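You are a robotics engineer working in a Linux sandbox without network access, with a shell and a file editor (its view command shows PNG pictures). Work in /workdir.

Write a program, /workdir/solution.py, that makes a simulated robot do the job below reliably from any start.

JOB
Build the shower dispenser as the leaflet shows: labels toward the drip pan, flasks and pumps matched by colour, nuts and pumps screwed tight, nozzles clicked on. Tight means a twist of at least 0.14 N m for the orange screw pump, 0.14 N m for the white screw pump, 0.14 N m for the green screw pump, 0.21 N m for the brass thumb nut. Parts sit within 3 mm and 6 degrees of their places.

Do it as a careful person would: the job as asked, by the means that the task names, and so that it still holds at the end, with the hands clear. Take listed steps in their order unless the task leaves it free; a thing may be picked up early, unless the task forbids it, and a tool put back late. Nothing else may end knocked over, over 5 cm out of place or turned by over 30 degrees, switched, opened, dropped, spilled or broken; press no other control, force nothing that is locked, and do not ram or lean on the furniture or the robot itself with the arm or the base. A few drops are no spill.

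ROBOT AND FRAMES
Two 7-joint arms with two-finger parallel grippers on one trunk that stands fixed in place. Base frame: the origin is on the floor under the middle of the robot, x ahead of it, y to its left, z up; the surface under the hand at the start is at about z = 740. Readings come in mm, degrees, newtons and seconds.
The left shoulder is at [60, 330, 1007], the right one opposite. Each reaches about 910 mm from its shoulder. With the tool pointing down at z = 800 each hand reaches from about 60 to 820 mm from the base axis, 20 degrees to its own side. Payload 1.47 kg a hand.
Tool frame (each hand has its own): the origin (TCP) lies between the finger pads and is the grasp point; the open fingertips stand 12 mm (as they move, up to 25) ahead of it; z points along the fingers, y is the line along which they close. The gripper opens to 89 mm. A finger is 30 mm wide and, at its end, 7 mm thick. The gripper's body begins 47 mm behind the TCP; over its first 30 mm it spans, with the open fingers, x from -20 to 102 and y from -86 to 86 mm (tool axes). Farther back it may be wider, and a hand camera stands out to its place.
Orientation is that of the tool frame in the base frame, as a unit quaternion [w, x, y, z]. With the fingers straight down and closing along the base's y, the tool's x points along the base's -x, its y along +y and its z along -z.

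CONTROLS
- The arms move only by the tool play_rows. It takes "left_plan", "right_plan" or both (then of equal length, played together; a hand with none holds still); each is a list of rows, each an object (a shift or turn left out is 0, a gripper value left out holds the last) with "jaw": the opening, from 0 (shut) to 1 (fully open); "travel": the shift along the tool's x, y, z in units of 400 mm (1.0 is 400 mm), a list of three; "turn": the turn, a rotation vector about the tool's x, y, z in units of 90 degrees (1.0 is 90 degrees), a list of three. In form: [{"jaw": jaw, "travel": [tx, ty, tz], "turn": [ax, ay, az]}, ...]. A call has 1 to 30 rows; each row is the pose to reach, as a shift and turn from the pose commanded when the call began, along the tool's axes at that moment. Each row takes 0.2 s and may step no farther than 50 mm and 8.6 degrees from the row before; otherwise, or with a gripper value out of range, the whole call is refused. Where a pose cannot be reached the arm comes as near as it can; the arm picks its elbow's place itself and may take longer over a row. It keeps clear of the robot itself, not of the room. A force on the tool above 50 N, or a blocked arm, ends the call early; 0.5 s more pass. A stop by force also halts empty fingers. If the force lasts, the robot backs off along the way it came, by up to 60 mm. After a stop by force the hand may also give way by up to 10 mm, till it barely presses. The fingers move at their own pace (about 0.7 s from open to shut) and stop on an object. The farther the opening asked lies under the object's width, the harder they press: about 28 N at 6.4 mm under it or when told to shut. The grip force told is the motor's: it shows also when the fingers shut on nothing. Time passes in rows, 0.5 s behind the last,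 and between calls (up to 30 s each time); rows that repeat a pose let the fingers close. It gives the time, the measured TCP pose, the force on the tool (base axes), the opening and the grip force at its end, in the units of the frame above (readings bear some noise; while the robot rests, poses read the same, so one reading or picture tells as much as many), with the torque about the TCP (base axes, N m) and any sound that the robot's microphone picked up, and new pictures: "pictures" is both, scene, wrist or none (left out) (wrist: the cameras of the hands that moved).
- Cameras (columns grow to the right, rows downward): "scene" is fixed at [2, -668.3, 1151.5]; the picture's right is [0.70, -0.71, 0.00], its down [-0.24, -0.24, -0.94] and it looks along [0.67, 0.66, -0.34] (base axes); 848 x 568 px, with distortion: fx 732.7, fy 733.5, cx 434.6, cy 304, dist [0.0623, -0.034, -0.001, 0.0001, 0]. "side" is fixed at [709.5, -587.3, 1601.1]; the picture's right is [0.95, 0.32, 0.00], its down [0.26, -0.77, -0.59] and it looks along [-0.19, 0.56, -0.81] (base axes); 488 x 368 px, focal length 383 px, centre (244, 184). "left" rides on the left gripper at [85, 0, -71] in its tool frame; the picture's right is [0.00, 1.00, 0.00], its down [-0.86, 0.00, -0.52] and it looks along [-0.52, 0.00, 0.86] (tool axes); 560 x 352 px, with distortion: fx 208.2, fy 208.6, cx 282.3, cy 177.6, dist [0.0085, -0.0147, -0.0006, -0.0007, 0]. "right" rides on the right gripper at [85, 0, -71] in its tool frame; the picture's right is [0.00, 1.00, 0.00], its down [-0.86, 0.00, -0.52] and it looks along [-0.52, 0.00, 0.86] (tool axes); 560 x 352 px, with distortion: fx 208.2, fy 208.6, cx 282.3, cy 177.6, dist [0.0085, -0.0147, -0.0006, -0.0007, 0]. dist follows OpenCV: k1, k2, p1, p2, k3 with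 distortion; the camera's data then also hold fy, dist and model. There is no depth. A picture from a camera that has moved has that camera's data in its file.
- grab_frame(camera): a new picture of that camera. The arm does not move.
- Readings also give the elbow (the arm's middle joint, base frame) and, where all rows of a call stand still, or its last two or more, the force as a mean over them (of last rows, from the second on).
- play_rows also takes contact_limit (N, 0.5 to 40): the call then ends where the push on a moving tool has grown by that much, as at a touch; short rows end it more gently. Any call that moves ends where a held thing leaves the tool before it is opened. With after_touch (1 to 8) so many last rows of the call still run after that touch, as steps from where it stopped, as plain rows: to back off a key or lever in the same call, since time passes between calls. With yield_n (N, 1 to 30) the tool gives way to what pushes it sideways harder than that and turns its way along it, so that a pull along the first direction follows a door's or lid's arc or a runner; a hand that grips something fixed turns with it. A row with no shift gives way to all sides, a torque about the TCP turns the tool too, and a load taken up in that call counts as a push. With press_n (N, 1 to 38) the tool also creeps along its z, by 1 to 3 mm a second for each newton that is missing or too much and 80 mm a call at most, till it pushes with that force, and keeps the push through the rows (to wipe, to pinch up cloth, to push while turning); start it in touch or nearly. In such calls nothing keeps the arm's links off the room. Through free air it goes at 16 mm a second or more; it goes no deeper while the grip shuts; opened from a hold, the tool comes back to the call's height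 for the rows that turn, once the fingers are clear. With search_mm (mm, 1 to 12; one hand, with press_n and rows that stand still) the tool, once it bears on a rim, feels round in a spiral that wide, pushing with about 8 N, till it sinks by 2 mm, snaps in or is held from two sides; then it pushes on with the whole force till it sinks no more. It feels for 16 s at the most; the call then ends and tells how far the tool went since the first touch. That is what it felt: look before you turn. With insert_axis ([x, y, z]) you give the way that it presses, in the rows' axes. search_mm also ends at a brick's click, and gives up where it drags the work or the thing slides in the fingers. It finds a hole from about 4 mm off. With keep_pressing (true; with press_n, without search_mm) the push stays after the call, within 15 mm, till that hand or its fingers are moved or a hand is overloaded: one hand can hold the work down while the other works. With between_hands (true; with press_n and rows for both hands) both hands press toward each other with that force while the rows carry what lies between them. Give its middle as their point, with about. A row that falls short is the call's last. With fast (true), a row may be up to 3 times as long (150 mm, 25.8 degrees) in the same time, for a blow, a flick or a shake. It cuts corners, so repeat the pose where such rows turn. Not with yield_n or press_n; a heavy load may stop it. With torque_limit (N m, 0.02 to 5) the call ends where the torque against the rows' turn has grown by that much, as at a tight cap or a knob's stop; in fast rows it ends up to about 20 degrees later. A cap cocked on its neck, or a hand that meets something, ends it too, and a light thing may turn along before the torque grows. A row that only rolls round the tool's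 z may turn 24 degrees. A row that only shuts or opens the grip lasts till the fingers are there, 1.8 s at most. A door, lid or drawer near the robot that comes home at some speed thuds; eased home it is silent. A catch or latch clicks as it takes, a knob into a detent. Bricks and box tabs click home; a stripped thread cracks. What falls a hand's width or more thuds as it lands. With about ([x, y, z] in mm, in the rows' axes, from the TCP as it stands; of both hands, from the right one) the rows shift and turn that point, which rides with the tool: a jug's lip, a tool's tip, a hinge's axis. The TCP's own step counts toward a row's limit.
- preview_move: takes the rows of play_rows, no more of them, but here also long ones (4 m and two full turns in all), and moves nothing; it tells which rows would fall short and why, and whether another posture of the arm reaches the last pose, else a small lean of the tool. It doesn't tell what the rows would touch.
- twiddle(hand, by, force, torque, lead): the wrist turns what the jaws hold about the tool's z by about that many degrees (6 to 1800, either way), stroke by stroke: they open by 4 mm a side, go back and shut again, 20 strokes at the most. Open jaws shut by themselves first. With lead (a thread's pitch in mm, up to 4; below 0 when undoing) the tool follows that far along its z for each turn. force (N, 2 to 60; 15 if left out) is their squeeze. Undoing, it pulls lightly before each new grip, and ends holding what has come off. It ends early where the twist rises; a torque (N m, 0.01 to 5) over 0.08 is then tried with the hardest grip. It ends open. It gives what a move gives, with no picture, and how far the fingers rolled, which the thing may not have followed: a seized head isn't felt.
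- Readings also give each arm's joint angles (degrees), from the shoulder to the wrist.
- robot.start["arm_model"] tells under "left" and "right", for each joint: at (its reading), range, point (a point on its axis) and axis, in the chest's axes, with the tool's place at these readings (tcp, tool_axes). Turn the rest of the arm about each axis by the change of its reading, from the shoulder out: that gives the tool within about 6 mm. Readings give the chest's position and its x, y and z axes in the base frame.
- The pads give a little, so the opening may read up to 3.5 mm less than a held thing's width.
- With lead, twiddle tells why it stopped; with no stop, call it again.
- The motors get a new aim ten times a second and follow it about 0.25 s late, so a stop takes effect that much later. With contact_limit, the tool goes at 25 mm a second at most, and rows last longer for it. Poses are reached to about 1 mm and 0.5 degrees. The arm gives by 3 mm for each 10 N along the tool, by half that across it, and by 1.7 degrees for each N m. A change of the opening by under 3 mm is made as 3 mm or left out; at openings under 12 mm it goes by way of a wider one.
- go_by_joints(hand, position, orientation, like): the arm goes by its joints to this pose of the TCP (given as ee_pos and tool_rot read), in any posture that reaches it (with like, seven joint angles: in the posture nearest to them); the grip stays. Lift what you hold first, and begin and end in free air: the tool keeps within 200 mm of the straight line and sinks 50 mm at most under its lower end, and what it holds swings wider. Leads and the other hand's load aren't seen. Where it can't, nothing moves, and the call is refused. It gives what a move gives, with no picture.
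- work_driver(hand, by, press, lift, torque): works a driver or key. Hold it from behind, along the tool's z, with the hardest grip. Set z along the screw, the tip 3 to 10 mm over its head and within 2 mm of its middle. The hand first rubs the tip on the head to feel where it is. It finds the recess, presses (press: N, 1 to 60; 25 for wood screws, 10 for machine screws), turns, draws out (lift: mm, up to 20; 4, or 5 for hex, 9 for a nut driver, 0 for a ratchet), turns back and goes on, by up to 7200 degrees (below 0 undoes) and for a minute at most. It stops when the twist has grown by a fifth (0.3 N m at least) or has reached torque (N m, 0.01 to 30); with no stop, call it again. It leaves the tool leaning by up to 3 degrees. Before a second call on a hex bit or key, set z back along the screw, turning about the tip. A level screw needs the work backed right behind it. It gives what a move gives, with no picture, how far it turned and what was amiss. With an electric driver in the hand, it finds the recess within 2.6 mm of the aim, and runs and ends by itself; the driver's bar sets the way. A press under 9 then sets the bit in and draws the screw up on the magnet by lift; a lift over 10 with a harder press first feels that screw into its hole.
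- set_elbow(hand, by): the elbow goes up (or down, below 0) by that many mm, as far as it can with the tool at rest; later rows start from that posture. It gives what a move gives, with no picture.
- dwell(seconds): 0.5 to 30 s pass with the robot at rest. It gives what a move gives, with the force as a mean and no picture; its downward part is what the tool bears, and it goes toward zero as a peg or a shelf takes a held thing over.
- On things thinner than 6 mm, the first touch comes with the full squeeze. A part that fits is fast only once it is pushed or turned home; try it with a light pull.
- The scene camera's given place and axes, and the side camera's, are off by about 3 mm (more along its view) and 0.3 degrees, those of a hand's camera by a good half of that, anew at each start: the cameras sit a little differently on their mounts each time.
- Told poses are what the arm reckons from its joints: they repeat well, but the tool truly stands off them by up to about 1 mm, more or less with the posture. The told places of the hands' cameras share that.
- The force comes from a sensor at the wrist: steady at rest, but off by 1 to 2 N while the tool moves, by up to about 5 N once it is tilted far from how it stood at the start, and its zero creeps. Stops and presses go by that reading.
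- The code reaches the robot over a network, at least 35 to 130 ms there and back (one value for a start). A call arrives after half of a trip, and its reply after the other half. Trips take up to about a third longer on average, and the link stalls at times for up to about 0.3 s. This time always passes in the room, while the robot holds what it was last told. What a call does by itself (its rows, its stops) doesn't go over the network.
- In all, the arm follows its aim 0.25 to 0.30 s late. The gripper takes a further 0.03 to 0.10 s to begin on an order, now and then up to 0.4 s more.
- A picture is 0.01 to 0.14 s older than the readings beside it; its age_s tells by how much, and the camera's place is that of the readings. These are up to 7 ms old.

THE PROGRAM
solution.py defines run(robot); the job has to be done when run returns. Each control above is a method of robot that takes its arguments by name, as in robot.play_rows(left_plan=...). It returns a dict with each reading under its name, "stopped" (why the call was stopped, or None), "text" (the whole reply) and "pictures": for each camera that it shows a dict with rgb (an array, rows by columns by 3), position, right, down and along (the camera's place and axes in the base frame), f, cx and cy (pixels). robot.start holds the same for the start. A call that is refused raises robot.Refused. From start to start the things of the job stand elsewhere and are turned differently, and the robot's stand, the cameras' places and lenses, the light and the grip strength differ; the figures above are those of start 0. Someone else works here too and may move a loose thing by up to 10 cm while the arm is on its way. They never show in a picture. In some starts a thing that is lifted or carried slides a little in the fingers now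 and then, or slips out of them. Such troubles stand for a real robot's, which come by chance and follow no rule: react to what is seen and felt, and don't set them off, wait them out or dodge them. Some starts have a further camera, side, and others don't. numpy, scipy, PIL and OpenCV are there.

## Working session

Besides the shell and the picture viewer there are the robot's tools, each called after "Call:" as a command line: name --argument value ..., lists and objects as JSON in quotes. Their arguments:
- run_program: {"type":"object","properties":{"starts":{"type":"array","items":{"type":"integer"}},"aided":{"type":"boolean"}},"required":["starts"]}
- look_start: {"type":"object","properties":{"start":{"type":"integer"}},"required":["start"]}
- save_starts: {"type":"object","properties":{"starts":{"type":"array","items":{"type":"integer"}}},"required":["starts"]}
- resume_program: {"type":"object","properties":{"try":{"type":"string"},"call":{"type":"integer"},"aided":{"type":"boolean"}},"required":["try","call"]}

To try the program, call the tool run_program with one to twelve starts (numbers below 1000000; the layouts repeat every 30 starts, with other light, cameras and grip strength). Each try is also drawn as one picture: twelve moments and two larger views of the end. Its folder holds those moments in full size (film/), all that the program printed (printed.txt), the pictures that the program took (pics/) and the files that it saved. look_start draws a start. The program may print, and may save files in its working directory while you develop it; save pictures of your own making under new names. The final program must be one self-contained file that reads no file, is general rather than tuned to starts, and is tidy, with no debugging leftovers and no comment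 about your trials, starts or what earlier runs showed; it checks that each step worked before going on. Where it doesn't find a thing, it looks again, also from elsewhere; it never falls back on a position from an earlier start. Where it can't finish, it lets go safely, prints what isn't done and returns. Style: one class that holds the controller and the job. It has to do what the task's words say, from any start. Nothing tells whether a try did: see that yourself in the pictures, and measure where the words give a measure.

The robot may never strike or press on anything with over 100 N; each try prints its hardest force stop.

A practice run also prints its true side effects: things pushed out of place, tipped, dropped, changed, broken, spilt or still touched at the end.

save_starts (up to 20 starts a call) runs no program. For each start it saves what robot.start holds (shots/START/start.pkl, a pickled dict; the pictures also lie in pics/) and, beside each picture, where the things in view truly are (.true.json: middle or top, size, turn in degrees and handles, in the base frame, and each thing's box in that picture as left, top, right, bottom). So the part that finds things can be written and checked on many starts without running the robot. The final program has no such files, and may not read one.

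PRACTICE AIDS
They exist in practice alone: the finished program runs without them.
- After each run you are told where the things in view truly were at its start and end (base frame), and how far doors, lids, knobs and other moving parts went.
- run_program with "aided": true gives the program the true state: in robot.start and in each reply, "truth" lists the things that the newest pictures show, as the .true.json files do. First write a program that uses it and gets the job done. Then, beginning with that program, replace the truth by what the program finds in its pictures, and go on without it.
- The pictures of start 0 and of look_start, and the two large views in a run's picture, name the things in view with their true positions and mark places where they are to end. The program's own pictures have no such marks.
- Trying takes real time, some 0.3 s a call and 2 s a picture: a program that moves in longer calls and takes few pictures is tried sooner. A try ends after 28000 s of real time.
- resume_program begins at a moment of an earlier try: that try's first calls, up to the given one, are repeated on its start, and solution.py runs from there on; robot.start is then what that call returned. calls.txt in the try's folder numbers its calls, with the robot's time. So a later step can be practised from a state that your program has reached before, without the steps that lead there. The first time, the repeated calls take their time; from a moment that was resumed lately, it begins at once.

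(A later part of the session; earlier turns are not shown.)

```bash
cd /workdir && sed -n 1,380p dev/job.py
```

```text
# --------------------------------------------------------------------------- grips and reach

SIDES = {"left": 1, "right": -1}
DOWN = np.diag([-1.0, 1.0, -1.0, 1.0])
OPEN, ROLLS = 88.7, (15, 300)
ANY_YAW, PITCHES = range(0, 360, 15), (0, -8, 8, -15, 15, -20, 20, -25, 25, -30, 30, -36, 36)
# Per kind: the width that is gripped, the lowest level of the fingertips, how far behind the tips
# the part's axis passes, the yaws of the hand, the turn that leaves the part looking the same,
# how far above its place the part meets the rim of what takes it, and how far above its place
# it stops before it is screwed or pressed home.
GRIPS = {
    "pan": Record(width=42, level=8, depth=8, yaws=(90, 270), period=180, entry=5, rest=0),
    "grid": Record(width=5.5, level=17, depth=6, yaws=(90, 270), period=180, entry=17, rest=0),
    "flask": Record(width=44, level=72, depth=18, yaws=(0, 90, 180, 270), period=360, entry=14, rest=0),
    "sleeve": Record(width=22, level=72, depth=18, yaws=ANY_YAW, period=15, entry=126, rest=0),
    "yoke": Record(width=38, level=1.2, depth=4, yaws=(90, 270), period=180, entry=21, rest=0),
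    "nut": Record(width=28, level=4, depth=8, yaws=ANY_YAW, period=15, entry=14, rest=8),
    "pump": Record(width=32, level=3, depth=8, yaws=ANY_YAW, period=15, entry=12, rest=6.5),
    "nozzle": Record(width=22, level=3, depth=8, yaws=(0, 180), period=360, entry=10, rest=5),
}
THREADS = {"nut": Record(lead=1.4, torque=0.34, turns=9), "pump": Record(lead=3.0, torque=0.24, turns=5)}
PECKS = [(0, 0, 0), (1, 0, 0), (-1, 0, 0), (0, 1, 0), (0, -1, 0), (0, 0, 0.4), (0, 0, -0.4),
         (1.3, 1.3, 0), (-1.3, -1.3, 0), (1.3, -1.3, 0), (-1.3, 1.3, 0)]
PROBES = [(0, 4), (0, 0), (2, 0), (-2, 0), (0, -2), (0, 2), (2.2, 2.2), (-2.2, -2.2), (2.2, -2.2), (-2.2, 2.2)]
LEAFLET = np.array([(800 + 0.5 * z, y, TABLE_Z + z) for y in range(-200, 201, 20) for z in range(0, 271, 15)])


def tool_pose(x, y, z, yaw, pitch=0.0):
    """A hand that points down; at yaw 0 its camera is on the robot's side."""
    return pose(x, y, z, yaw) @ twist([0, 0, 0, 0, pitch, 0]) @ DOWN


def grasp_of(grip, yaw, pitch):
    """The tool's pose in the frame of the part that it holds."""
    lean = np.radians(pitch)
    height = grip.level + 15 * abs(np.sin(lean)) * (grip.level > 2) + grip.depth * np.cos(lean)
    return tool_pose(0, 0, height, yaw, pitch) @ pose(z=grip.depth - fingertip(grip.width))


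def lowest(tool, opening):
    return carry(tool, corners_of(gripper_shape(opening)))[..., 2].min()


def overhang(grip, grasp):
    """How high over its support a part has to be let go, lest the fingertips touch first."""
    gap = lowest(grasp, grip.width)
    return 0.0 if gap > 0.5 else 3 - gap


def to_wrist(hand, tool):
    return tool[:3, 3] - 247 * tool[:3, 2] - [60, 330 * SIDES[hand], 1007]


def spare_reach(hand, tool):
    x, y, z = to_wrist(hand, tool) @ tool[:3, :3]
    return 649 - np.hypot(np.hypot(x, y) - 76, z)


def bearing(hand, tool):
    x, y, _ = to_wrist(hand, tool)
    return np.degrees(np.arctan2(y, x))


def heading(tool):
    return np.degrees(np.arctan2(-tool[0, 1], tool[1, 1]))


def roll_of(hand, tool):
    """The wrist's roll, from 0 to 360: at both ends the camera faces the shoulder."""
    return (SIDES[hand] * (heading(tool) - bearing(hand, tool)) + 20) % 360 - 20


def path(hand, start, end, stride):
    """Rows from one tool pose to another that turn the way round which the wrist allows."""
    turn = SIDES[hand] * (roll_of(hand, end) - roll_of(hand, start)) + bearing(hand, end) - bearing(hand, start)
    lean = step_of(inverse(pose(yaw=turn) @ start) @ end)[3:]
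    shift = end[:3, 3] - start[:3, 3]
    count = 1 + int(max(np.linalg.norm(shift) / stride, (abs(turn) + np.linalg.norm(lean)) / 8.2))
    rows = []
    for share in np.arange(1, count + 1) / count:
        rows.append(pose(yaw=share * turn) @ start @ twist([0, 0, 0, *share * lean]))
        rows[-1][:3, 3] = start[:3, 3] + share * shift
    return rows


def raised(frame, height):
    return pose(z=height) @ frame


def at_level(frame, level):
    return raised(frame, level - frame[2, 3])


def surface(thing):
    """Points along all edges of a thing, in the base frame."""
    number, place, _ = edge_points(thing.shape, np.array([0, 1e3, 0]), 5)
    return carry(thing.pose, thing.shape[number, MIDDLE] + place * thing.shape[number, HALF])


def clearance(tool, opening, points):
    points = points[np.linalg.norm(points - tool[:3, 3], axis=1) < 170]
    return distance_to(gripper_shape(opening), carry(inverse(tool), points)).min(initial=50)


def effort_of(hand, tool, opening, points, level):
    """How awkward a tool pose is; infinite if the hand can't come down to it from the level."""
    spare = min(spare_reach(hand, tool), spare_reach(hand, at_level(tool, level)))
    roll = roll_of(hand, tool)
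    if spare < 5 or not ROLLS[0] < roll < ROLLS[1] or lowest(tool, opening) < TABLE_Z + 0.5:
        return np.inf
    gap = clearance(tool, opening, points)
    return 12 / min(gap, 15) + 20 / min(spare, 40) + abs(roll - 50) / 200 if gap > 1.5 else np.inf


def picture_shift(shape, first, second):
    """By how many pixels a held shape moves in the hand's picture from one pose in the tool's frame to another."""
    before, after = (carry(inverse(MOUNT) @ frame, corners_of(shape[:1])[0]) for frame in (first, second))
    return 208 * np.linalg.norm(unit(after) - unit(before), axis=1).mean()


def gap_between(first, second):
    """The distance between two poses, and the angle between them."""
    step = step_of(inverse(first) @ second)
    return np.linalg.norm(step[:3]), np.linalg.norm(step[3:])


# -------------------------------------------------------------------------------- the job

ATTEMPTS, FAIR_FIT, FAIR_SHARE, PRINTED = 12, 0.33, 0.22, 0.022
LOOSE_PARTS = [("flask", "orange"), ("flask", "green"), *[("sleeve", "black")] * 2, ("pan", "blue"),
               ("yoke", "steel"), ("grid", "steel"), ("flask", "white"), *[("nut", "brass")] * 2,
               ("pump", "orange"), ("pump", "green"), ("pump", "white"), *[("nozzle", "black")] * 3]


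class Builder:
    """Moves the two arms, keeps track of the parts and builds the dispenser.

    One hand works at a time. Whatever goes amiss raises a RuntimeError; the step is then taken
    up again, after what is held has been put back and what is lost has been found.
    """

    def __init__(self, robot):
        self.robot, self.now = robot, robot.start
        self.aim = {hand: self.tool(hand) for hand in SIDES}
        self.mounts, self.tints = dict.fromkeys(SIDES, MOUNT), dict.fromkeys(SIDES)
        self.base = new_part("base", "black", np.eye(4))
        self.parts, self.pockets = [], {}
        self.hand, self.sighted_by, self.held = "right", None, None
        self.rounds = 0

    # ---- moving

    def tool(self, hand=None):
        hand = hand or self.hand
        frame = pose(*self.now[hand + "_ee_pos"])
        frame[:3, :3] = Rotation.from_quat(np.roll(self.now[hand + "_tool_rot"], -1)).as_matrix()
        return frame

    def width(self):
        return self.now[self.hand + "_grip_width"]

    def rows(self, poses):
        steps = [step_of(inverse(self.aim[self.hand]) @ frame) for frame in poses]
        return [{"travel": (step[:3] / 400).tolist(), "turn": (step[3:] / 90).tolist()} for step in steps]

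    def play(self, poses, opening=None, **options):
        """Plays tool poses as rows, keeps track of the commanded pose and tells whether it is reached."""
        rows = self.rows(poses)
        if opening is not None:
            rows[0]["jaw"] = float(np.clip(opening / OPEN, 0, 1))
        self.now = self.robot.play_rows(**{self.hand + "_plan": rows}, **options)
        miss = step_of(inverse(poses[-1]) @ self.tool())
        arrived = (not self.now["stopped"] and "press_n" not in options
                   and np.linalg.norm(miss[:3]) < 4 and np.linalg.norm(miss[3:]) < 2)
        self.aim[self.hand] = poses[-1] @ twist(miss * (0.15 if arrived else 1))
        if self.now.get("heard"): note("heard", self.now["heard"], self.tool()[:3, 3])  # dev
        if part := self.held:
            part.pose = self.tool() @ inverse(part.grasp)
            if self.width() < 1.5:
                self.held, part.lost = None, True
                note("SLIP from", show(part.origin), "at", show(part.pose), "to", show(poses[-1] @ inverse(part.grasp)), self.now["stopped"])  # dev
                raise RuntimeError(f"{part.name} slipped out of the fingers")
        return arrived

    def move(self, target, opening=None, stride=40, rest=0, **options):
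        """Goes straight to a pose and tells whether it got there."""
        rows = path(self.hand, self.aim[self.hand], target, stride)
        while len(rows) > 20:
            if not self.play(rows[:16], opening, **options):
                return False
            rows = rows[16:]
        return self.play(rows + [target] * rest, opening, **options)

    def go(self, target, opening=None, **options):
        """Goes to a pose through what should be free air."""
        if not self.move(target, opening, **options):
            note("short", show(target), show(self.tool()), self.now[self.hand + "_joint angles"], extra(self.now))  # dev
            if self.now["stopped"] or not self.move(target, opening, **options):
                raise RuntimeError(f"the {self.hand} hand did not get where it should")

    def top(self):
        return max([surface(part)[:, 2].max() for part in self.parts if part is not self.held and not part.lost]
                   + [TABLE_Z + POST_TOP])

    def travel(self, target, opening=None):
        """Goes up, across and down to a pose, with the hand and its load over everything."""
        start = self.aim[self.hand]
        outline = corners_of(gripper_shape(20)).reshape(-1, 3)
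        if self.held:
            outline = np.vstack([outline, carry(inverse(self.tool()), surface(self.held))])
        depth = max((outline @ -row[2, :3]).max() for row in [start] + path(self.hand, start, target, 40))
        level = self.top() + depth + (12 if self.held else 20)
        if start[2, 3] < level - 1:
            self.go(at_level(start, level))
        self.go(at_level(target, max(level, target[2, 3])), opening)
        if target[2, 3] < level - 1:
            self.go(target, contact_limit=8)

    def reaches(self, poses):
        """Whether the arm could pass through the poses."""
        poses = [self.aim[self.hand]] + poses
        rows = sum((path(self.hand, *leg, 1e3)[::-7][::-1] for leg in zip(poses, poses[1:])), [])
        reply = self.robot.preview_move(**{self.hand + "_plan": self.rows(rows)})
        if "would fall short: row" in reply["text"]: note("preview", reply["text"][:150])  # dev
        return "would fall short: row" not in reply["text"]

    def grip(self, opening):
        self.play([self.aim[self.hand]] * 2, opening)

    def raise_elbow(self):
        """An elbow that has swung far out leaves the shoulder no room to turn."""
        if abs(self.now[self.hand + "_joint angles"][2]) > 35:
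            self.now = self.robot.set_elbow(hand=self.hand, by=200)

    def park(self):
        side = SIDES[self.hand]
        self.travel(tool_pose(400, 400 * side, 1100, 40 * side))

    def switch(self, hand):
        if hand != self.hand:
            self.park()
            self.hand = hand
        self.raise_elbow()

    # ---- looking

    def look(self):
        self.play([self.aim[self.hand]] * 2, pictures="wrist")
        lens, tool = self.now["pictures"][self.hand], self.tool()
        axes = np.transpose([lens["right"], lens["down"], lens["along"]])
        tool[:3, :3] = Rotation.from_matrix(axes @ MOUNT[:3, :3].T).as_matrix()
        image = cv2.GaussianBlur(np.asarray(lens["rgb"], np.float32), (0, 0), 0.6)
        return Record(image=image, lens=lens, tool=tool, mount=self.mounts[self.hand], hand=self.hand,
                      tint=self.tints[self.hand], opening=self.width(), masks=None, layers={})

    def known(self):
        return [part for part in self.parts if not part.lost]

    def tour(self):
        """Views of the whole table, by both hands."""
        views = []
        for hand, side in SIDES.items():
            self.switch(hand)
            for x, y, z, yaw in ((470, 290, 1000, 15), (620, 290, 1000, 15), (590, 280, 980, 90),
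                                 (570, 40, 950, 90), (540, 20, 950, 180), (580, 10, 950, 0)):
                self.travel(tool_pose(x, side * y, max(z, self.top() + 50), side * yaw), OPEN)
                views.append(self.look())
                self.raise_elbow()
        return views

    def look_around(self, part):
        """Views of a part from up to four sides, from nearer if it is not lost."""
        self.rounds += 1
        middle, views, level = middle_of(part), [], self.top() + 50
        points = np.vstack([LEAFLET] + [surface(other) for other in self.known()])
        if part.lost:
            middle[2] = TABLE_Z
        for hand in sorted(SIDES, key=lambda name: name != self.hand):
            tools = []
            for yaw in yaw_of(part.pose) + 37 * self.rounds + np.arange(0, 360, 90):
                for height in [level] if part.lost else [*np.arange(middle[2] + 90, level, 30), level]:
                    back = 0.5 * (height + 71 - middle[2]) - 85
                    tool = pose(*middle[:2], 0, yaw) @ tool_pose(-back, 0, height, 0)
                    if effort_of(hand, tool, OPEN, points, level) < np.inf and clearance(tool, OPEN, points) > 20:
                        tools.append(tool)
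                        break
            if tools and len(views) < 3:
                self.switch(hand)
                for tool in sorted(tools, key=lambda frame: roll_of(hand, frame)):
                    if self.reaches([at_level(tool, level), tool]):
                        self.travel(tool, OPEN)
                        views.append(self.look())
        return views

    def sees(self, part, views, freedoms):
        """Fits the part to the views and tells whether it is really there."""
        before = part.pose
        quality = fit(part, views, self.known(), freedoms)
        share = colour_share(part, views, self.known())
        note(" see", part.kind, len(views), show(inverse(before) @ part.pose), f"q{quality:.2f} s{share:.2f}")  # dev
        if quality > FAIR_FIT and not share < FAIR_SHARE:
            return True
        part.pose = before
        return False

    def read_label(self, flask, views):
        """Turns the flask's frame to its label, or else to a side that no view shows."""
        marks = label_marks(flask, views, self.known())
        note(" label", np.round(marks * 100, 1))  # dev
        flask.pose = flask.pose @ pose(yaw=90 * np.argmax(np.nan_to_num(marks, nan=PRINTED)))
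        return (marks > PRINTED).any()

    def survey(self):
        """Finds the base and all loose parts, and how the cameras sit on the hands."""
        views = self.tour()
        self.tints = {hand: table_tint([view for view in views if view.hand == hand]) for hand in SIDES}
        for view in views:
            view.tint = self.tints[view.hand]
        if search(self.base, views, []) < 0.15:
            raise RuntimeError("the base is not to be seen")
        self.parts = [self.base]
        self.adjust_cameras(views)
        for kind, colour in LOOSE_PARTS:
            part = new_part(kind, colour, pose(*self.base.pose[:3, 3]))
            part.lost = search(part, views, self.known(), {"yoke": 16, "pump": 81.3}.get(kind, 0)) < 0.2
            self.parts.append(part)
        self.adjust_cameras(views)
        self.pockets = pocket_colours(self.base, views)
        for part in self.known()[1:]:
            part.lost = not self.sees(part, views_of(part, views, 4), on_table(part, 2))
            if part.kind == "flask" and not part.lost and not self.read_label(part, views):
                self.read_label(part, views + self.look_around(part))
        first, second = (part.pose[:3, 3] for part in max(
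            itertools.combinations(self.loose("pump"), 2), key=lambda pair: gap_between(pair[0].pose, pair[1].pose)))
        self.parts.append(new_part("rack", "wood", pose(
            *(first + second)[:2] / 2, TABLE_Z, np.degrees(np.arctan2(*(first - second)[1::-1])) + 90)))

    def adjust_cameras(self, views):
        for hand in SIDES:
            self.mounts[hand] = calibrate([view for view in views if view.hand == hand], self.base, self.known())

    def find(self, part):
        """Looks for a lost part near where it was, and then all over the table."""
        part.seat = None
        for views in (lambda: self.look_around(part), self.tour):
            views, guess = views(), part.pose
            found = []
            for foot in {"yoke": (0, 16), "pump": (81.3,)}.get(part.kind, (0,)):
                found.append((search(part, views, self.known(), foot), part.pose))
            quality, part.pose = max(found, key=lambda pair: pair[0])
            note("found", part.name, show(part.pose), round(quality, 2))  # dev
            if quality > 0.2:
                part.lost = False
                near = self.look_around(part)
                if self.sees(part, near, on_table(part, 2)):
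                    if part.kind == "flask":
                        self.read_label(part, views + near)
                    return
            part.pose, part.lost = guess, True
        if DEV: raise KeyError("lost")  # dev
        raise RuntimeError(f"{part.name} is not to be found")

    def inspect(self):
        """Looks at the dispenser from two sides and brings the poses of its parts up to date."""
        views, side = [], SIDES[self.hand]
        x, y, _ = self.base.pose[:3, 3]
        for dx, dy, yaw in ((-10, -20, 90), (5, 0, 0)):
            self.travel(tool_pose(x + dx, y + side * dy, self.top() + 55, side * yaw), OPEN)
            views.append(self.look())
        freedoms = np.diag([1.5, 1.5, 0.7, 0.05, 0.05, 0.4])
        if not self.sees(self.base, views, freedoms):
            search(self.base, views, [])
            if not self.sees(self.base, views, freedoms):
                raise RuntimeError("the base is not to be seen")
        for part in self.parts:
            if part.seat is not None:
                part.pose = self.base.pose @ part.seat
        self.sighted_by = self.hand
```

```bash
cd /workdir && sed -n 380,730p dev/job.py
```

```text
        self.sighted_by = self.hand
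        return views

    def in_hand(self, start, freedoms):
        """The held part's pose in the tool's frame as a view shows it, and how well that fits."""
        view, part = self.look(), self.held
        part.pose = view.tool @ start
        quality = fit(part, [view], self.known(), freedoms)
        seen, part.pose = inverse(view.tool) @ part.pose, view.tool @ inverse(part.grasp)
        return seen, quality

    def mind_slide(self):
        """Allows for how far the held part has slid or turned between the pads."""
        part = self.held
        pads = part.grasp @ pose(z=fingertip(self.width()) - 8)
        along, across, down, middle = pads[:3].T
        freedoms = np.vstack([np.r_[1.5 * along, 0, 0, 0], np.r_[3 * down, 0, 0, 0],
                              3 * np.r_[np.radians(np.cross(middle, across)), across],
                              np.diag([0.1, 0.1, 0.1, 0.1, 0.1, 0.1])])
        seen, quality = self.in_hand(part.seen, freedoms)
        slide = inverse(part.seen) @ seen
        moved = picture_shift(part.shape, part.seen, seen)
        note(" slide", show(inverse(pads) @ slide @ pads), f"px{moved:.1f} q{quality:.2f}/{part.quality:.2f} w{self.width()}")  # dev
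        if quality < 0.35 * part.quality:
            raise RuntimeError(f"{part.name} has shifted in the fingers")
        if moved > 1.5:
            part.grasp, part.seen = inverse(slide) @ part.grasp, seen

    # ---- planning

    def loose(self, kind, colour=None):
        return [part for part in self.parts if part.kind == kind and colour in (None, part.colour) and part.seat is None]

    def plans(self, part, goal, pitches=PITCHES, also=()):
        """Hands and grasps that bring the part to the goal, the easiest first."""
        grip, plans, top = GRIPS[part.kind], [], self.top()
        others = [other for other in self.known() + list(also) if other is not part]
        points = np.vstack([LEAFLET] + [surface(other) for other in others])
        foot = top + 12 - corners_of(part.shape)[..., 2].min() * (pitches != [0])
        for pitch, hand in itertools.product(pitches, SIDES):
            cost = abs(pitch) / 10 + 0.7 * (hand != self.hand)
            if len(plans) > 5 and cost + 2.6 > sorted(plan.effort for plan in plans)[5]:
                continue
            grasps = {yaw: grasp_of(grip, yaw, pitch) for yaw in grip.yaws}
            drop = overhang(grip, grasps[grip.yaws[0]])
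            pick, place = ({yaw: effort_of(hand, frame @ grasp, grip.width + room, points, max(foot + grasp[2, 3], top + 50))
                            for yaw, grasp in grasps.items()}
                           for frame, room in ((part.pose, 12), (raised(goal, drop), 8)))
            for here in grip.yaws:
                there = min((yaw for yaw in grip.yaws if (yaw - here) % grip.period == 0), key=place.get)
                effort = cost + pick[here] + place[there] + part.tried.count((hand, pitch, here))
                if effort < np.inf:
                    plans.append(Record(effort=effort, part=part, hand=hand, grasp=grasps[here], key=(hand, pitch, here),
                                        goal=goal @ pose(yaw=there - here), level=max(foot + grasps[here][2, 3], top + 50)))
        return sorted(plans, key=lambda plan: plan.effort)

    def choose(self, plans):
        """The first of the plans whose poses the arm can really reach."""
        for plan in plans[:20]:
            self.switch(plan.hand)
            stops = [frame @ plan.grasp for frame in (plan.part.pose, plan.goal)]
            if self.reaches([frame for stop in stops
                             for frame in (at_level(stop, plan.level), stop, at_level(stop, plan.level))]):
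                plan.part.tried.append(plan.key)
                note("plan", plan.key, round(plan.effort, 1))  # dev
                return plan
        return None

    def free_spots(self, part):
        """Upright poses of the part on the bare table, the roomiest first."""
        points = np.vstack([surface(other) for other in self.known() if other is not part])
        spots = [pose(x, y, TABLE_Z, yaw) for x in range(420, 530, 12) for y in range(-200, 320, 20)
                 for yaw in (0, -15, 15)]
        column = part.shape[:1].copy()
        column[:, 6] = 1e3
        room = [min(distance_to(column, carry(inverse(spot), points)).min(), 70) - abs(spot[1, 3]) / 20
                if carry(spot, corners_of(column))[..., 0].min() > 392 else -1e3 for spot in spots]
        return [spots[index] for index in np.argsort(room)[::-1] if room[index] > 0]

    # ---- handling

    def approach(self, part, grasp):
        """Brings the open fingers round the part, looking at it twice on the way, and shuts them."""
        grip, views = GRIPS[part.kind], []
        above = surface(part)[:, 2].max() + 15 - lowest(part.pose @ grasp, grip.width)
        self.travel(at_level(part.pose @ grasp, self.top() + 50), OPEN)
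        for shift in (3, 1.2):
            views.append(self.look())
            if not self.sees(part, views[-1:], on_table(part, shift)):
                part.lost = True
                raise RuntimeError(f"{part.name} is not where it was")
            if len(views) == 1:
                self.go(raised(part.pose @ grasp, above), grip.width + 12, contact_limit=8)
        fit(part, views, self.known(), on_table(part, 1) + np.diag([0, 0, 0.5, 0, 0, 0]))
        self.move(part.pose @ grasp, contact_limit=6)
        if gap_between(part.pose @ grasp, self.tool())[0] < 3:
            self.grip(0)
        note(" grip", self.width(), show(inverse(part.pose @ grasp) @ self.tool()))  # dev
        if abs(self.width() - grip.width) > 2.5:
            part.lost = True
            self.grip(grip.width + 12)
            raise RuntimeError(f"{part.name} did not come between the fingers")

    def pick(self, plan):
        part = plan.part
        self.approach(part, plan.grasp)
        held = inverse(self.tool()) @ part.pose
        held[1, 3] = inverse(plan.grasp)[1, 3]
        self.held, part.grasp, part.origin = part, inverse(held), part.pose
        part.seen, part.quality = self.in_hand(held, np.diag([1.5, 1.5, 1.5, 1, 1, 1]))
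        self.go(raised(self.aim[self.hand], 12), contact_limit=10)

    def let_go(self):
        part, self.held = self.held, None
        self.grip(self.width() + 8)
        self.go(raised(self.aim[self.hand], 45))

    def hover(self, goal, height):
        """Brings the held part over a goal, high enough for a pump's tube."""
        self.travel(raised(goal @ self.held.grasp, height - corners_of(self.held.shape)[..., 2].min()))
        self.mind_slide()

    def put_down(self, spot):
        part = self.held
        self.hover(spot, 15)
        self.go(at_level(spot @ part.grasp, self.aim[self.hand][2, 3]))
        self.move(raised(spot @ part.grasp, -2), stride=10, contact_limit=4)
        self.let_go()
        part.pose = spot

    def set_aside(self, part, goal, pitches=PITCHES, also=()):
        """Moves a part to a spot on the table from which it can be brought to its goal."""
        for spot in self.free_spots(part)[:60:2]:
            part.pose, stands = spot, part.pose
            onward = self.plans(part, goal, pitches, also)
            part.pose = stands
            if onward and (plan := self.choose(self.plans(part, spot))):
                note("aside", show(spot))  # dev
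                self.pick(plan)
                self.put_down(plan.goal)
                return
        raise RuntimeError(f"{part.name} is out of reach")

    def recover(self):
        """Puts back what is still held and finds what is lost."""
        if part := self.held:
            self.go(raised(self.aim[self.hand], 10))
            part.quality = 0
            self.put_down(part.origin)
            part.lost = True
        for part in self.parts:
            if part.lost:
                self.sighted_by = None
                self.find(part)

    # ---- fitting

    def lower(self, goal, entry, force):
        """Lowers the held part, slowly where it meets the rim, and gives the height that is left."""
        tool = goal @ self.held.grasp
        self.move(raised(tool, entry + 3), rest=1, contact_limit=force + 2)
        if self.play([raised(tool, height) for height in np.arange(entry + 2, max(entry - 8, -3), -1.0)],
                     contact_limit=force):
            self.move(raised(tool, -3), stride=20, contact_limit=7)
        left = step_of(inverse(goal) @ self.held.pose)
        note(" lower", np.round(left, 1), self.now[self.hand + "_wrist_force"])  # dev
        return left[2]

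    def back_off(self, goal, entry):
        self.go(at_level(self.aim[self.hand], (goal @ self.held.grasp)[2, 3] + entry + 3), stride=10)

    def insert(self, goal, entry):
        """Lowers the held part into its seat; where it lands on the rim, lifts it and tries beside."""
        for x, y, yaw in PECKS:
            if self.lower(goal @ pose(x, y, 0, yaw), entry, 3.5) < min(entry / 2, 10):
                return
            self.back_off(goal, entry)
        raise RuntimeError(f"{self.held.name} does not go in")

    def start_on(self, goal, entry):
        """Starts a nut, pump or nozzle on its stud: feels the rim beside it, then where it sinks deeper."""
        heights = {}
        for probe in PROBES:
            heights[probe] = self.lower(goal @ pose(*probe), entry, 8)
            deepest = min(heights, key=heights.get)
            if max(heights.values()) - heights[deepest] > 2.5:
                if deepest != probe:
                    self.back_off(goal, entry)
                    heights[probe] = self.lower(goal @ pose(*deepest), entry, 8)
                if max(heights.values()) - heights[probe] > 2.5:
                    return
            self.back_off(goal, entry)
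        raise RuntimeError(f"{self.held.name} does not go on")

    def place(self, plan):
        """Brings a part to its seat, or onto the stud on which it is to be fastened."""
        part, grip = plan.part, GRIPS[plan.part.kind]
        seat = inverse(self.base.pose) @ plan.goal
        if self.sighted_by != self.hand:
            self.inspect()
        self.pick(plan)
        goal = self.base.pose @ seat
        self.hover(goal, grip.entry + 6)
        self.go(at_level(goal @ part.grasp, self.aim[self.hand][2, 3]))
        if grip.rest:
            self.go(raised(goal @ part.grasp, grip.entry + 4), stride=20, contact_limit=4)
            self.start_on(goal, grip.entry)
        else:
            drop = overhang(grip, plan.grasp)
            self.insert(raised(goal, drop), grip.entry - drop)
        part.seat = raised(seat, grip.rest)
        self.let_go()
        part.pose = self.base.pose @ part.seat

    def tighten(self, part):
        """Screws a nut or pump down until the twist has twice risen to its torque."""
        thread, grip = THREADS[part.kind], GRIPS[part.kind]
        plan = self.choose(self.plans(part, part.pose, [0]))
        if not plan:
            raise RuntimeError(f"{part.name} is out of reach")
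        self.approach(part, plan.grasp)
        centre = part.pose[:2, 3]
        floor = (raised(self.base.pose @ part.seat, -grip.rest) @ plan.grasp)[2, 3]
        tight, turned = 0, 0
        while tight < 2 and turned < 360 * thread.turns:
            self.now = self.robot.twiddle(hand=self.hand, by=90 if tight else 720, lead=thread.lead, torque=thread.torque)
            tight = tight + 1 if "torque asked for" in (self.now["stopped"] or "") else 0
            turned += 90 if tight else 720
            tool = self.aim[self.hand] = self.tool()
            note(" screw", self.now.get("fingers rolled"), tight, np.round(tool[:3, 3] - [*centre, floor], 1), self.now["stopped"] if not tight else "", self.now.get("heard"))  # dev
            self.move(tool_pose(*centre, max(tool[2, 3], floor), heading(tool)), grip.width + 10)
        self.go(raised(self.aim[self.hand], 45))
        if tight < 2:
            raise RuntimeError(f"{part.name} does not get tight")

    def press(self, point, force, yaws=ANY_YAW):
        """Presses with the shut fingertips down to a point on the dispenser; tells whether it got home."""
        tools = [self.base.pose @ tool_pose(*point, yaw) @ pose(z=-fingertip(0)) for yaw in yaws]
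        _, hand, tool = min(((effort_of(hand, tool, 0, LEAFLET, self.top() + 50) + (hand != self.hand), hand, tool)
                             for hand in SIDES for tool in tools), key=lambda option: option[0])
        self.switch(hand)
        self.travel(raised(tool, 30), 0)
        self.move(raised(tool, -4), stride=4, contact_limit=4)
        touch = self.tool()[2, 3] - tool[2, 3]  # dev
        self.play([self.aim[hand]] * 10, press_n=force)
        left, snapped = self.tool()[2, 3] - tool[2, 3], "snap" in str(self.now.get("heard"))
        note(" press", round(touch, 1), round(left, 1), snapped)  # dev
        self.move(raised(self.aim[hand], 30))
        self.go(raised(tool, 45))
        return snapped or left < 2

    def fasten(self, part, seat):
        """Whatever a part needs once it has been let go."""
        x, y, z = seat[:3, 3]
        if part.kind in THREADS:
            self.tighten(part)
        elif part.kind == "nozzle":
            if not any(self.press((x, y, z + 18), force) for force in (34, 38)):
                raise RuntimeError("the nozzle does not click on")
        elif part.kind == "yoke":
            for _ in range(3):
                if all([self.press((x, side * FLASK_PITCH / 2, z + 6), 10, (90, 270)) for side in (-1, 1)]):
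                    break

    def confirm(self, part, seat):
        """Checks from several sides that a part sits in its place."""
        part.seat = seat
        self.grip(OPEN)
        views = [self.look()] + self.inspect()
        for _ in range(2):
            place = part.pose = self.base.pose @ seat
            seen = self.sees(part, views, np.diag([1.2, 1.2, 2, 1, 1, 1.5 * (GRIPS[part.kind].period > 15)]))
            off, part.pose = abs(step_of(inverse(place) @ part.pose)), place
            marks = label_marks(part, views, self.known())[0] if part.kind == "flask" else 1
            if part.kind == "flask": note(" label", round(marks * 100, 1))  # dev
            if seen and (off < [3, 3, 3.5, 3, 3, 5]).all() and marks > PRINTED:
                return
            views = self.look_around(part)
        if DEV: raise KeyError("unconfirmed")  # dev
        part.lost = True
        raise RuntimeError(f"{part.name} does not sit in its place")

    # ---- the steps

    def free_yoke(self):
        """Sets the yoke aside if the flasks, once in, would bar the hand's way to it."""
        yoke, goal = self.loose("yoke")[0], self.base.pose @ pose(FLASK_X, 0, PLATE + SLEEVE_TOP)
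        coming = [new_part(kind, colour, self.base.pose @ seat)
                  for kind, colour, seat in self.steps() if kind in ("flask", "sleeve")]
        if not any(plan.effort < 8 for plan in self.plans(yoke, goal, also=coming)):
            self.set_aside(yoke, goal, also=coming)

    def bring(self, kind, colour, seat):
        """Takes the handiest part of a kind to the seat, by way of the table if need be."""
        if kind == "flask" and len(self.loose(kind)) == 3:
            self.free_yoke()
        pitches, parts = [0] if kind == "nut" else PITCHES, self.loose(kind, colour)
        for _ in range(2):
            goal = self.base.pose @ seat
            plans = sum((self.plans(part, goal, pitches) for part in parts), [])
            if plan := self.choose(sorted(plans, key=lambda found: found.effort)):
                self.place(plan)
                return plan.part
            self.set_aside(parts[0], goal, pitches)
        raise RuntimeError(f"{parts[0].name} is out of reach")

    def install(self, kind, colour, seat):
        part = None
        for _ in range(ATTEMPTS):
            try:
                self.recover()
                if part is None or part.seat is None:
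                    part = self.bring(kind, colour, seat)
                self.fasten(part, seat)
                self.confirm(part, at_level(part.seat, seat[2, 3]))
                return True
            except (RuntimeError, self.robot.Refused) as setback:
                print(f"Trying again: {setback}.")
        return False

    def steps(self):
        yoke_level = PLATE + SLEEVE_TOP
        yield "pan", "blue", pose(PAN_X, 0, PLATE)
        yield "grid", "steel", pose(PAN_X, 0, PLATE + 3.6)
        for colour, y in self.pockets.items():
            yield "flask", colour, pose(FLASK_X, y, PLATE)
        for y in (POST_Y, -POST_Y):
            yield "sleeve", "black", pose(FLASK_X, y, PLATE)
        yield "yoke", "steel", pose(FLASK_X, 0, yoke_level)
        for y in (POST_Y, -POST_Y):
            yield "nut", "brass", pose(FLASK_X, y, yoke_level + 6)
        for colour, y in self.pockets.items():
            yield "pump", colour, pose(FLASK_X, y, yoke_level + 9)
        for y in POCKETS:
            yield "nozzle", "black", pose(FLASK_X, y, yoke_level + 33)

    def build(self):
        self.survey()
        for step in self.steps():
            self.install(*step)
        self.park()


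def run(robot):
    Builder(robot).build()
```

```bash
cd /workdir && cat dev/off.py dev/pics.py dev/calls.py dev/n.sh dev/ed.py; ls runs
```

```text
import pickle,json,glob,time,sys
exec(open('dev/vis.py').read()+open('dev/vis2.py').read())
np.set_printoptions(suppress=True,linewidth=200,precision=2)
def mkview(r,h,mount=MOUNT):
    p=r['pictures'][h];tool=np.eye(4);tool[:3,:3]=Rotation.from_matrix(np.array([p['right'],p['down'],p['along']]).T@MOUNT[:3,:3].T).as_matrix();tool[:3,3]=r[h+'_ee_pos']
    rgb=p['rgb'] if p['rgb'].ndim==3 else cv2.imdecode(p['rgb'],1)
    return Record(image=cv2.GaussianBlur(rgb.astype('f4'),(0,0),.6),rgb=rgb,lens=p,tool=tool,mount=mount,opening=r[h+'_grip_width'],hand=h,masks=None,layers={},tint=None)
def truth(s):
    al={}
    for f in glob.glob(f'shots/{s%30}/pics/*.true.json'):
        for t in json.load(open(f))['things']: al[(t['name'],tuple(t['centre']))]=t
    out=[]
    for t in al.values():
        k=[k for k in OUTLINES if k in t['name']][-1] if 'yoke' not in t['name'] else 'yoke'
        x,y,z=t['centre'];a=t['yaw']+90
        if k=='nozzle': x+=14.5*np.cos(np.radians(a));y+=14.5*np.sin(np.radians(a))
        out.append((k,x,y,a))
    return out
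def draw(view,parts,sc=2,only=None):
    im=cv2.resize(view.rgb,None,fx=sc,fy=sc,interpolation=cv2.INTER_CUBIC)
    for p in only or parts:
        t=trace(view,p,parts,2)
        if t:
            for u,o,w in zip(t.pixel,t.offset,t.weight): cv2.circle(im,tuple(np.round(u*sc+(sc-1)/2).astype(int)),1,(0,255,255) if abs(o)<.9 and w>.3 else (255,0,255),-1)
    return im
def show(f): return '(%.1f %.1f %.1f|%.1f %.1f %.1f)' % tuple(step_of(f))
class Run:
    def __init__(s,name):
        s.d=glob.glob(f'runs/{name}')[0];x=pickle.load(open(s.d+'/log.pkl','rb'));s.L,s.F=x[:2];s.n0=x[2] if len(x)>2 else 0
    def view(s,c,mount=MOUNT):
        r=s.L[c-s.n0][2];v=mkview(r,list(r['pictures'])[0],mount);v.call=c;v.tint=s.tint(v.hand);return v
    def tint(s,h):
        if not hasattr(s,'T'):
            s.T=pickle.loads(pickle.load(open(s.d+'/cps.pkl','rb'))[200])[2].get('tints') if s.n0 else None
            if not s.T: V=[mkview(r,k) for n,_,r in s.L[:60] for k in r.get('pictures',{})][:12];s.T={k:table_tint([v for v in V if v.hand==k]) for k in('left','right')}
        return s.T[h]
    def shots(s,a=0,b=1e9): return [i+s.n0 for i,x in enumerate(s.L) if x[2].get('pictures') and a<=i+s.n0<b]
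    def fit(s,call,kind=None,i=-1):
        c,k,col,before,after,q,vs,oth,fr=[f for f in s.F if f[0]==call and kind in(None,f[1])][i]
        p=new_part(k,col,after);p.before=before;p.q=q;p.fr=fr
        return p,[s.view(*v) for v in vs],[new_part(*o) for o in oth]
def save(ims,cols,out='v/a.png'):
    h=max(i.shape[0] for i in ims);w=max(i.shape[1] for i in ims);M=np.zeros((h*-(-len(ims)//cols),w*cols,3),'u1')
    for n,i in enumerate(ims): M[n//cols*h:n//cols*h+i.shape[0],n%cols*w:n%cols*w+i.shape[1]]=i
    cv2.imwrite(out,M[...,::-1])
def label(im,t): im=im.copy();cv2.putText(im,str(t),(4,14),0,.5,(255,255,0));return im
# pics.py RUN cols scale call|a-b|f:call[:kind] ... -> v/a.png
exec(open('dev/off.py').read())
R=Run(sys.argv[1]);sc=float(sys.argv[3]);ims=[]
for a in sys.argv[4:]:
    if a.startswith('f:'):
        a=a.split(':');p,V,O=R.fit(int(a[1]),*a[2:]);ims+=[label(draw(v,[p]+O,sc,[p]),v.call) for v in V]
    else:
        x=[int(i) for i in a.split('-')];ims+=[label(cv2.resize(R.view(c).rgb,None,fx=sc,fy=sc,interpolation=cv2.INTER_CUBIC),c) for c in R.shots(x[0],x[-1]+1)]
save(ims,int(sys.argv[2]))
# calls.py RUN a b [j]: compact call list
exec(open('dev/off.py').read())
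R=Run(sys.argv[1])
for i,(n,k,r) in enumerate(R.L,R.n0):
    if int(sys.argv[2])<=i<int(sys.argv[3]) and 'clock' in r:
        h=k.get('hand') or ('left' if 'left_plan' in k else 'right')
        o={a:b for a,b in k.items() if not a.endswith('_plan') and a not in('hand','insert_axis')}
        ex=' | '.join(l[:70] for l in r['text'].split('\n') if l and not l.startswith(('left_','right_','chest','clock','left joints','right joints')) and 'pics/' not in l)
        print(i,h[0],r['clock'],r[h+'_ee_pos'],'w',r[h+'_grip_width'],r[h+'_grasp_force'],'F',r[h+'_wrist_force'],'T',r[h+'_ft_torque'],*([np.round(r[h+'_joint angles']).astype(int)] if len(sys.argv)>4 else []),*o.values(),ex[:200])
#!/bin/bash
# n.sh RUN a b : notes between calls
awk -v a=$2 -v b=$3 '{n=substr($1,2)+0; if(n>=a&&n<b) print}' /workdir/runs/$1/notes.txt | grep -v 'see base\|preview' | cut -c1-${4:-150}
def edit(f,*pairs):
    s=open('/workdir/dev/'+f).read()
    for a,b in zip(pairs[::2],pairs[1::2]):
        assert s.count(a)==1,(s.count(a),a)
        s=s.replace(a,b)
    open('/workdir/dev/'+f,'w').write(s)
def between(f,a,b,new):
    s=open('/workdir/dev/'+f).read();assert s.count(a)==1,(s.count(a),a);i=s.index(a);j=s.index(b,i) if b else len(s)
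    open('/workdir/dev/'+f,'w').write(s[:i]+new+s[j:])
003_start0
004_start0
005_start0
005_start1
005_start12
005_start14
005_start16
005_start2
005_start20
005_start23
005_start24
005_start28
005_start3
005_start9
006_start0
007_start0
008_start0
008_start1
008_start9
009_start9
010_start9
011_start9
012_start9
013_start9
014_start9
015_start9
016_start9
017_start31
018_start32
018_start33
018_start34
018_start35
```

```bash
cd /workdir && dev/n.sh 018_start35 105 175 && python3 dev/pics.py 018_start35 2 1.5 f:115 f:120 f:159 119 2>&1 | tail -3; dev/n.sh 018_start34 685 700
```

```text
[107] plan ('left', -15, 90) 5.2
[110]  see flask 1 (0.1 -0.4 0.0|0.0 0.0 0.7) q0.70 s1.00
[112]  see flask 1 (0.2 -0.3 0.0|0.0 0.0 -0.3) q0.72 s0.98
[114]  grip 44.0 (0.0 -0.1 0.1|0.2 0.1 0.0)
[120]  slide (-0.1 -0.0 0.6|-0.0 0.6 0.0) px0.9 q0.71/0.79 w44.0
[123]  lower [ 0.5 -0.  13.   0.   0.   0.2] [0.2, 0.5, 1.2]
[126]  lower [-0.1 -0.4 12.9  0.   0.   0.2] [0.0, 0.6, 1.4]
[129]  lower [ 0.9  0.3 12.9 -0.1 -0.1 -0.3] [0.8, 0.6, 1.3]
[132]  lower [-0.3 -0.5 12.7  0.  -0.1 -0.1] [0.7, 0.1, 1.3]
[135]  lower [ 0.3  0.9 12.9  0.3  0.1  0.4] [0.4, 0.4, 1.0]
[138]  lower [-0.1 -0.1 12.9 -0.1  0.1 -0.2] [0.4, 1.0, 1.2]
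[141]  lower [-0.2 -0.  12.9  0.   0.1  0.1] [0.2, 0.8, 1.3]
[144]  lower [-0.2 -0.7 13.  -0.2  0.2 -0.1] [-0.3, -0.2, 1.2]
[147]  lower [ 1.   0.6 12.8  0.2 -0.4 -0.1] [1.5, 0.9, 1.4]
[150]  lower [-1.4  0.5 12.6  0.   0.4 -0.2] [0.1, 1.0, 1.4]
[153]  lower [ 1.1 -0.9 12.9 -0.1 -0.2  0.3] [1.2, -0.5, 1.4]
[154] !! Trying again: the orange flask does not go in.
[159]  slide (0.3 -0.0 -0.7|-0.0 3.9 0.0) px4.4 q0.69/0.00 w44.0
[163] Traceback (most recent call last):
[163] !! ayer
[685] plan ('right', 8, 180) 5.3
[694]  see nozzle 1 (0.2 -0.2 0.0|0.0 0.0 0.7) q0.93 s0.00
[694] !! Trying again: the nozzle is not where it was.
```

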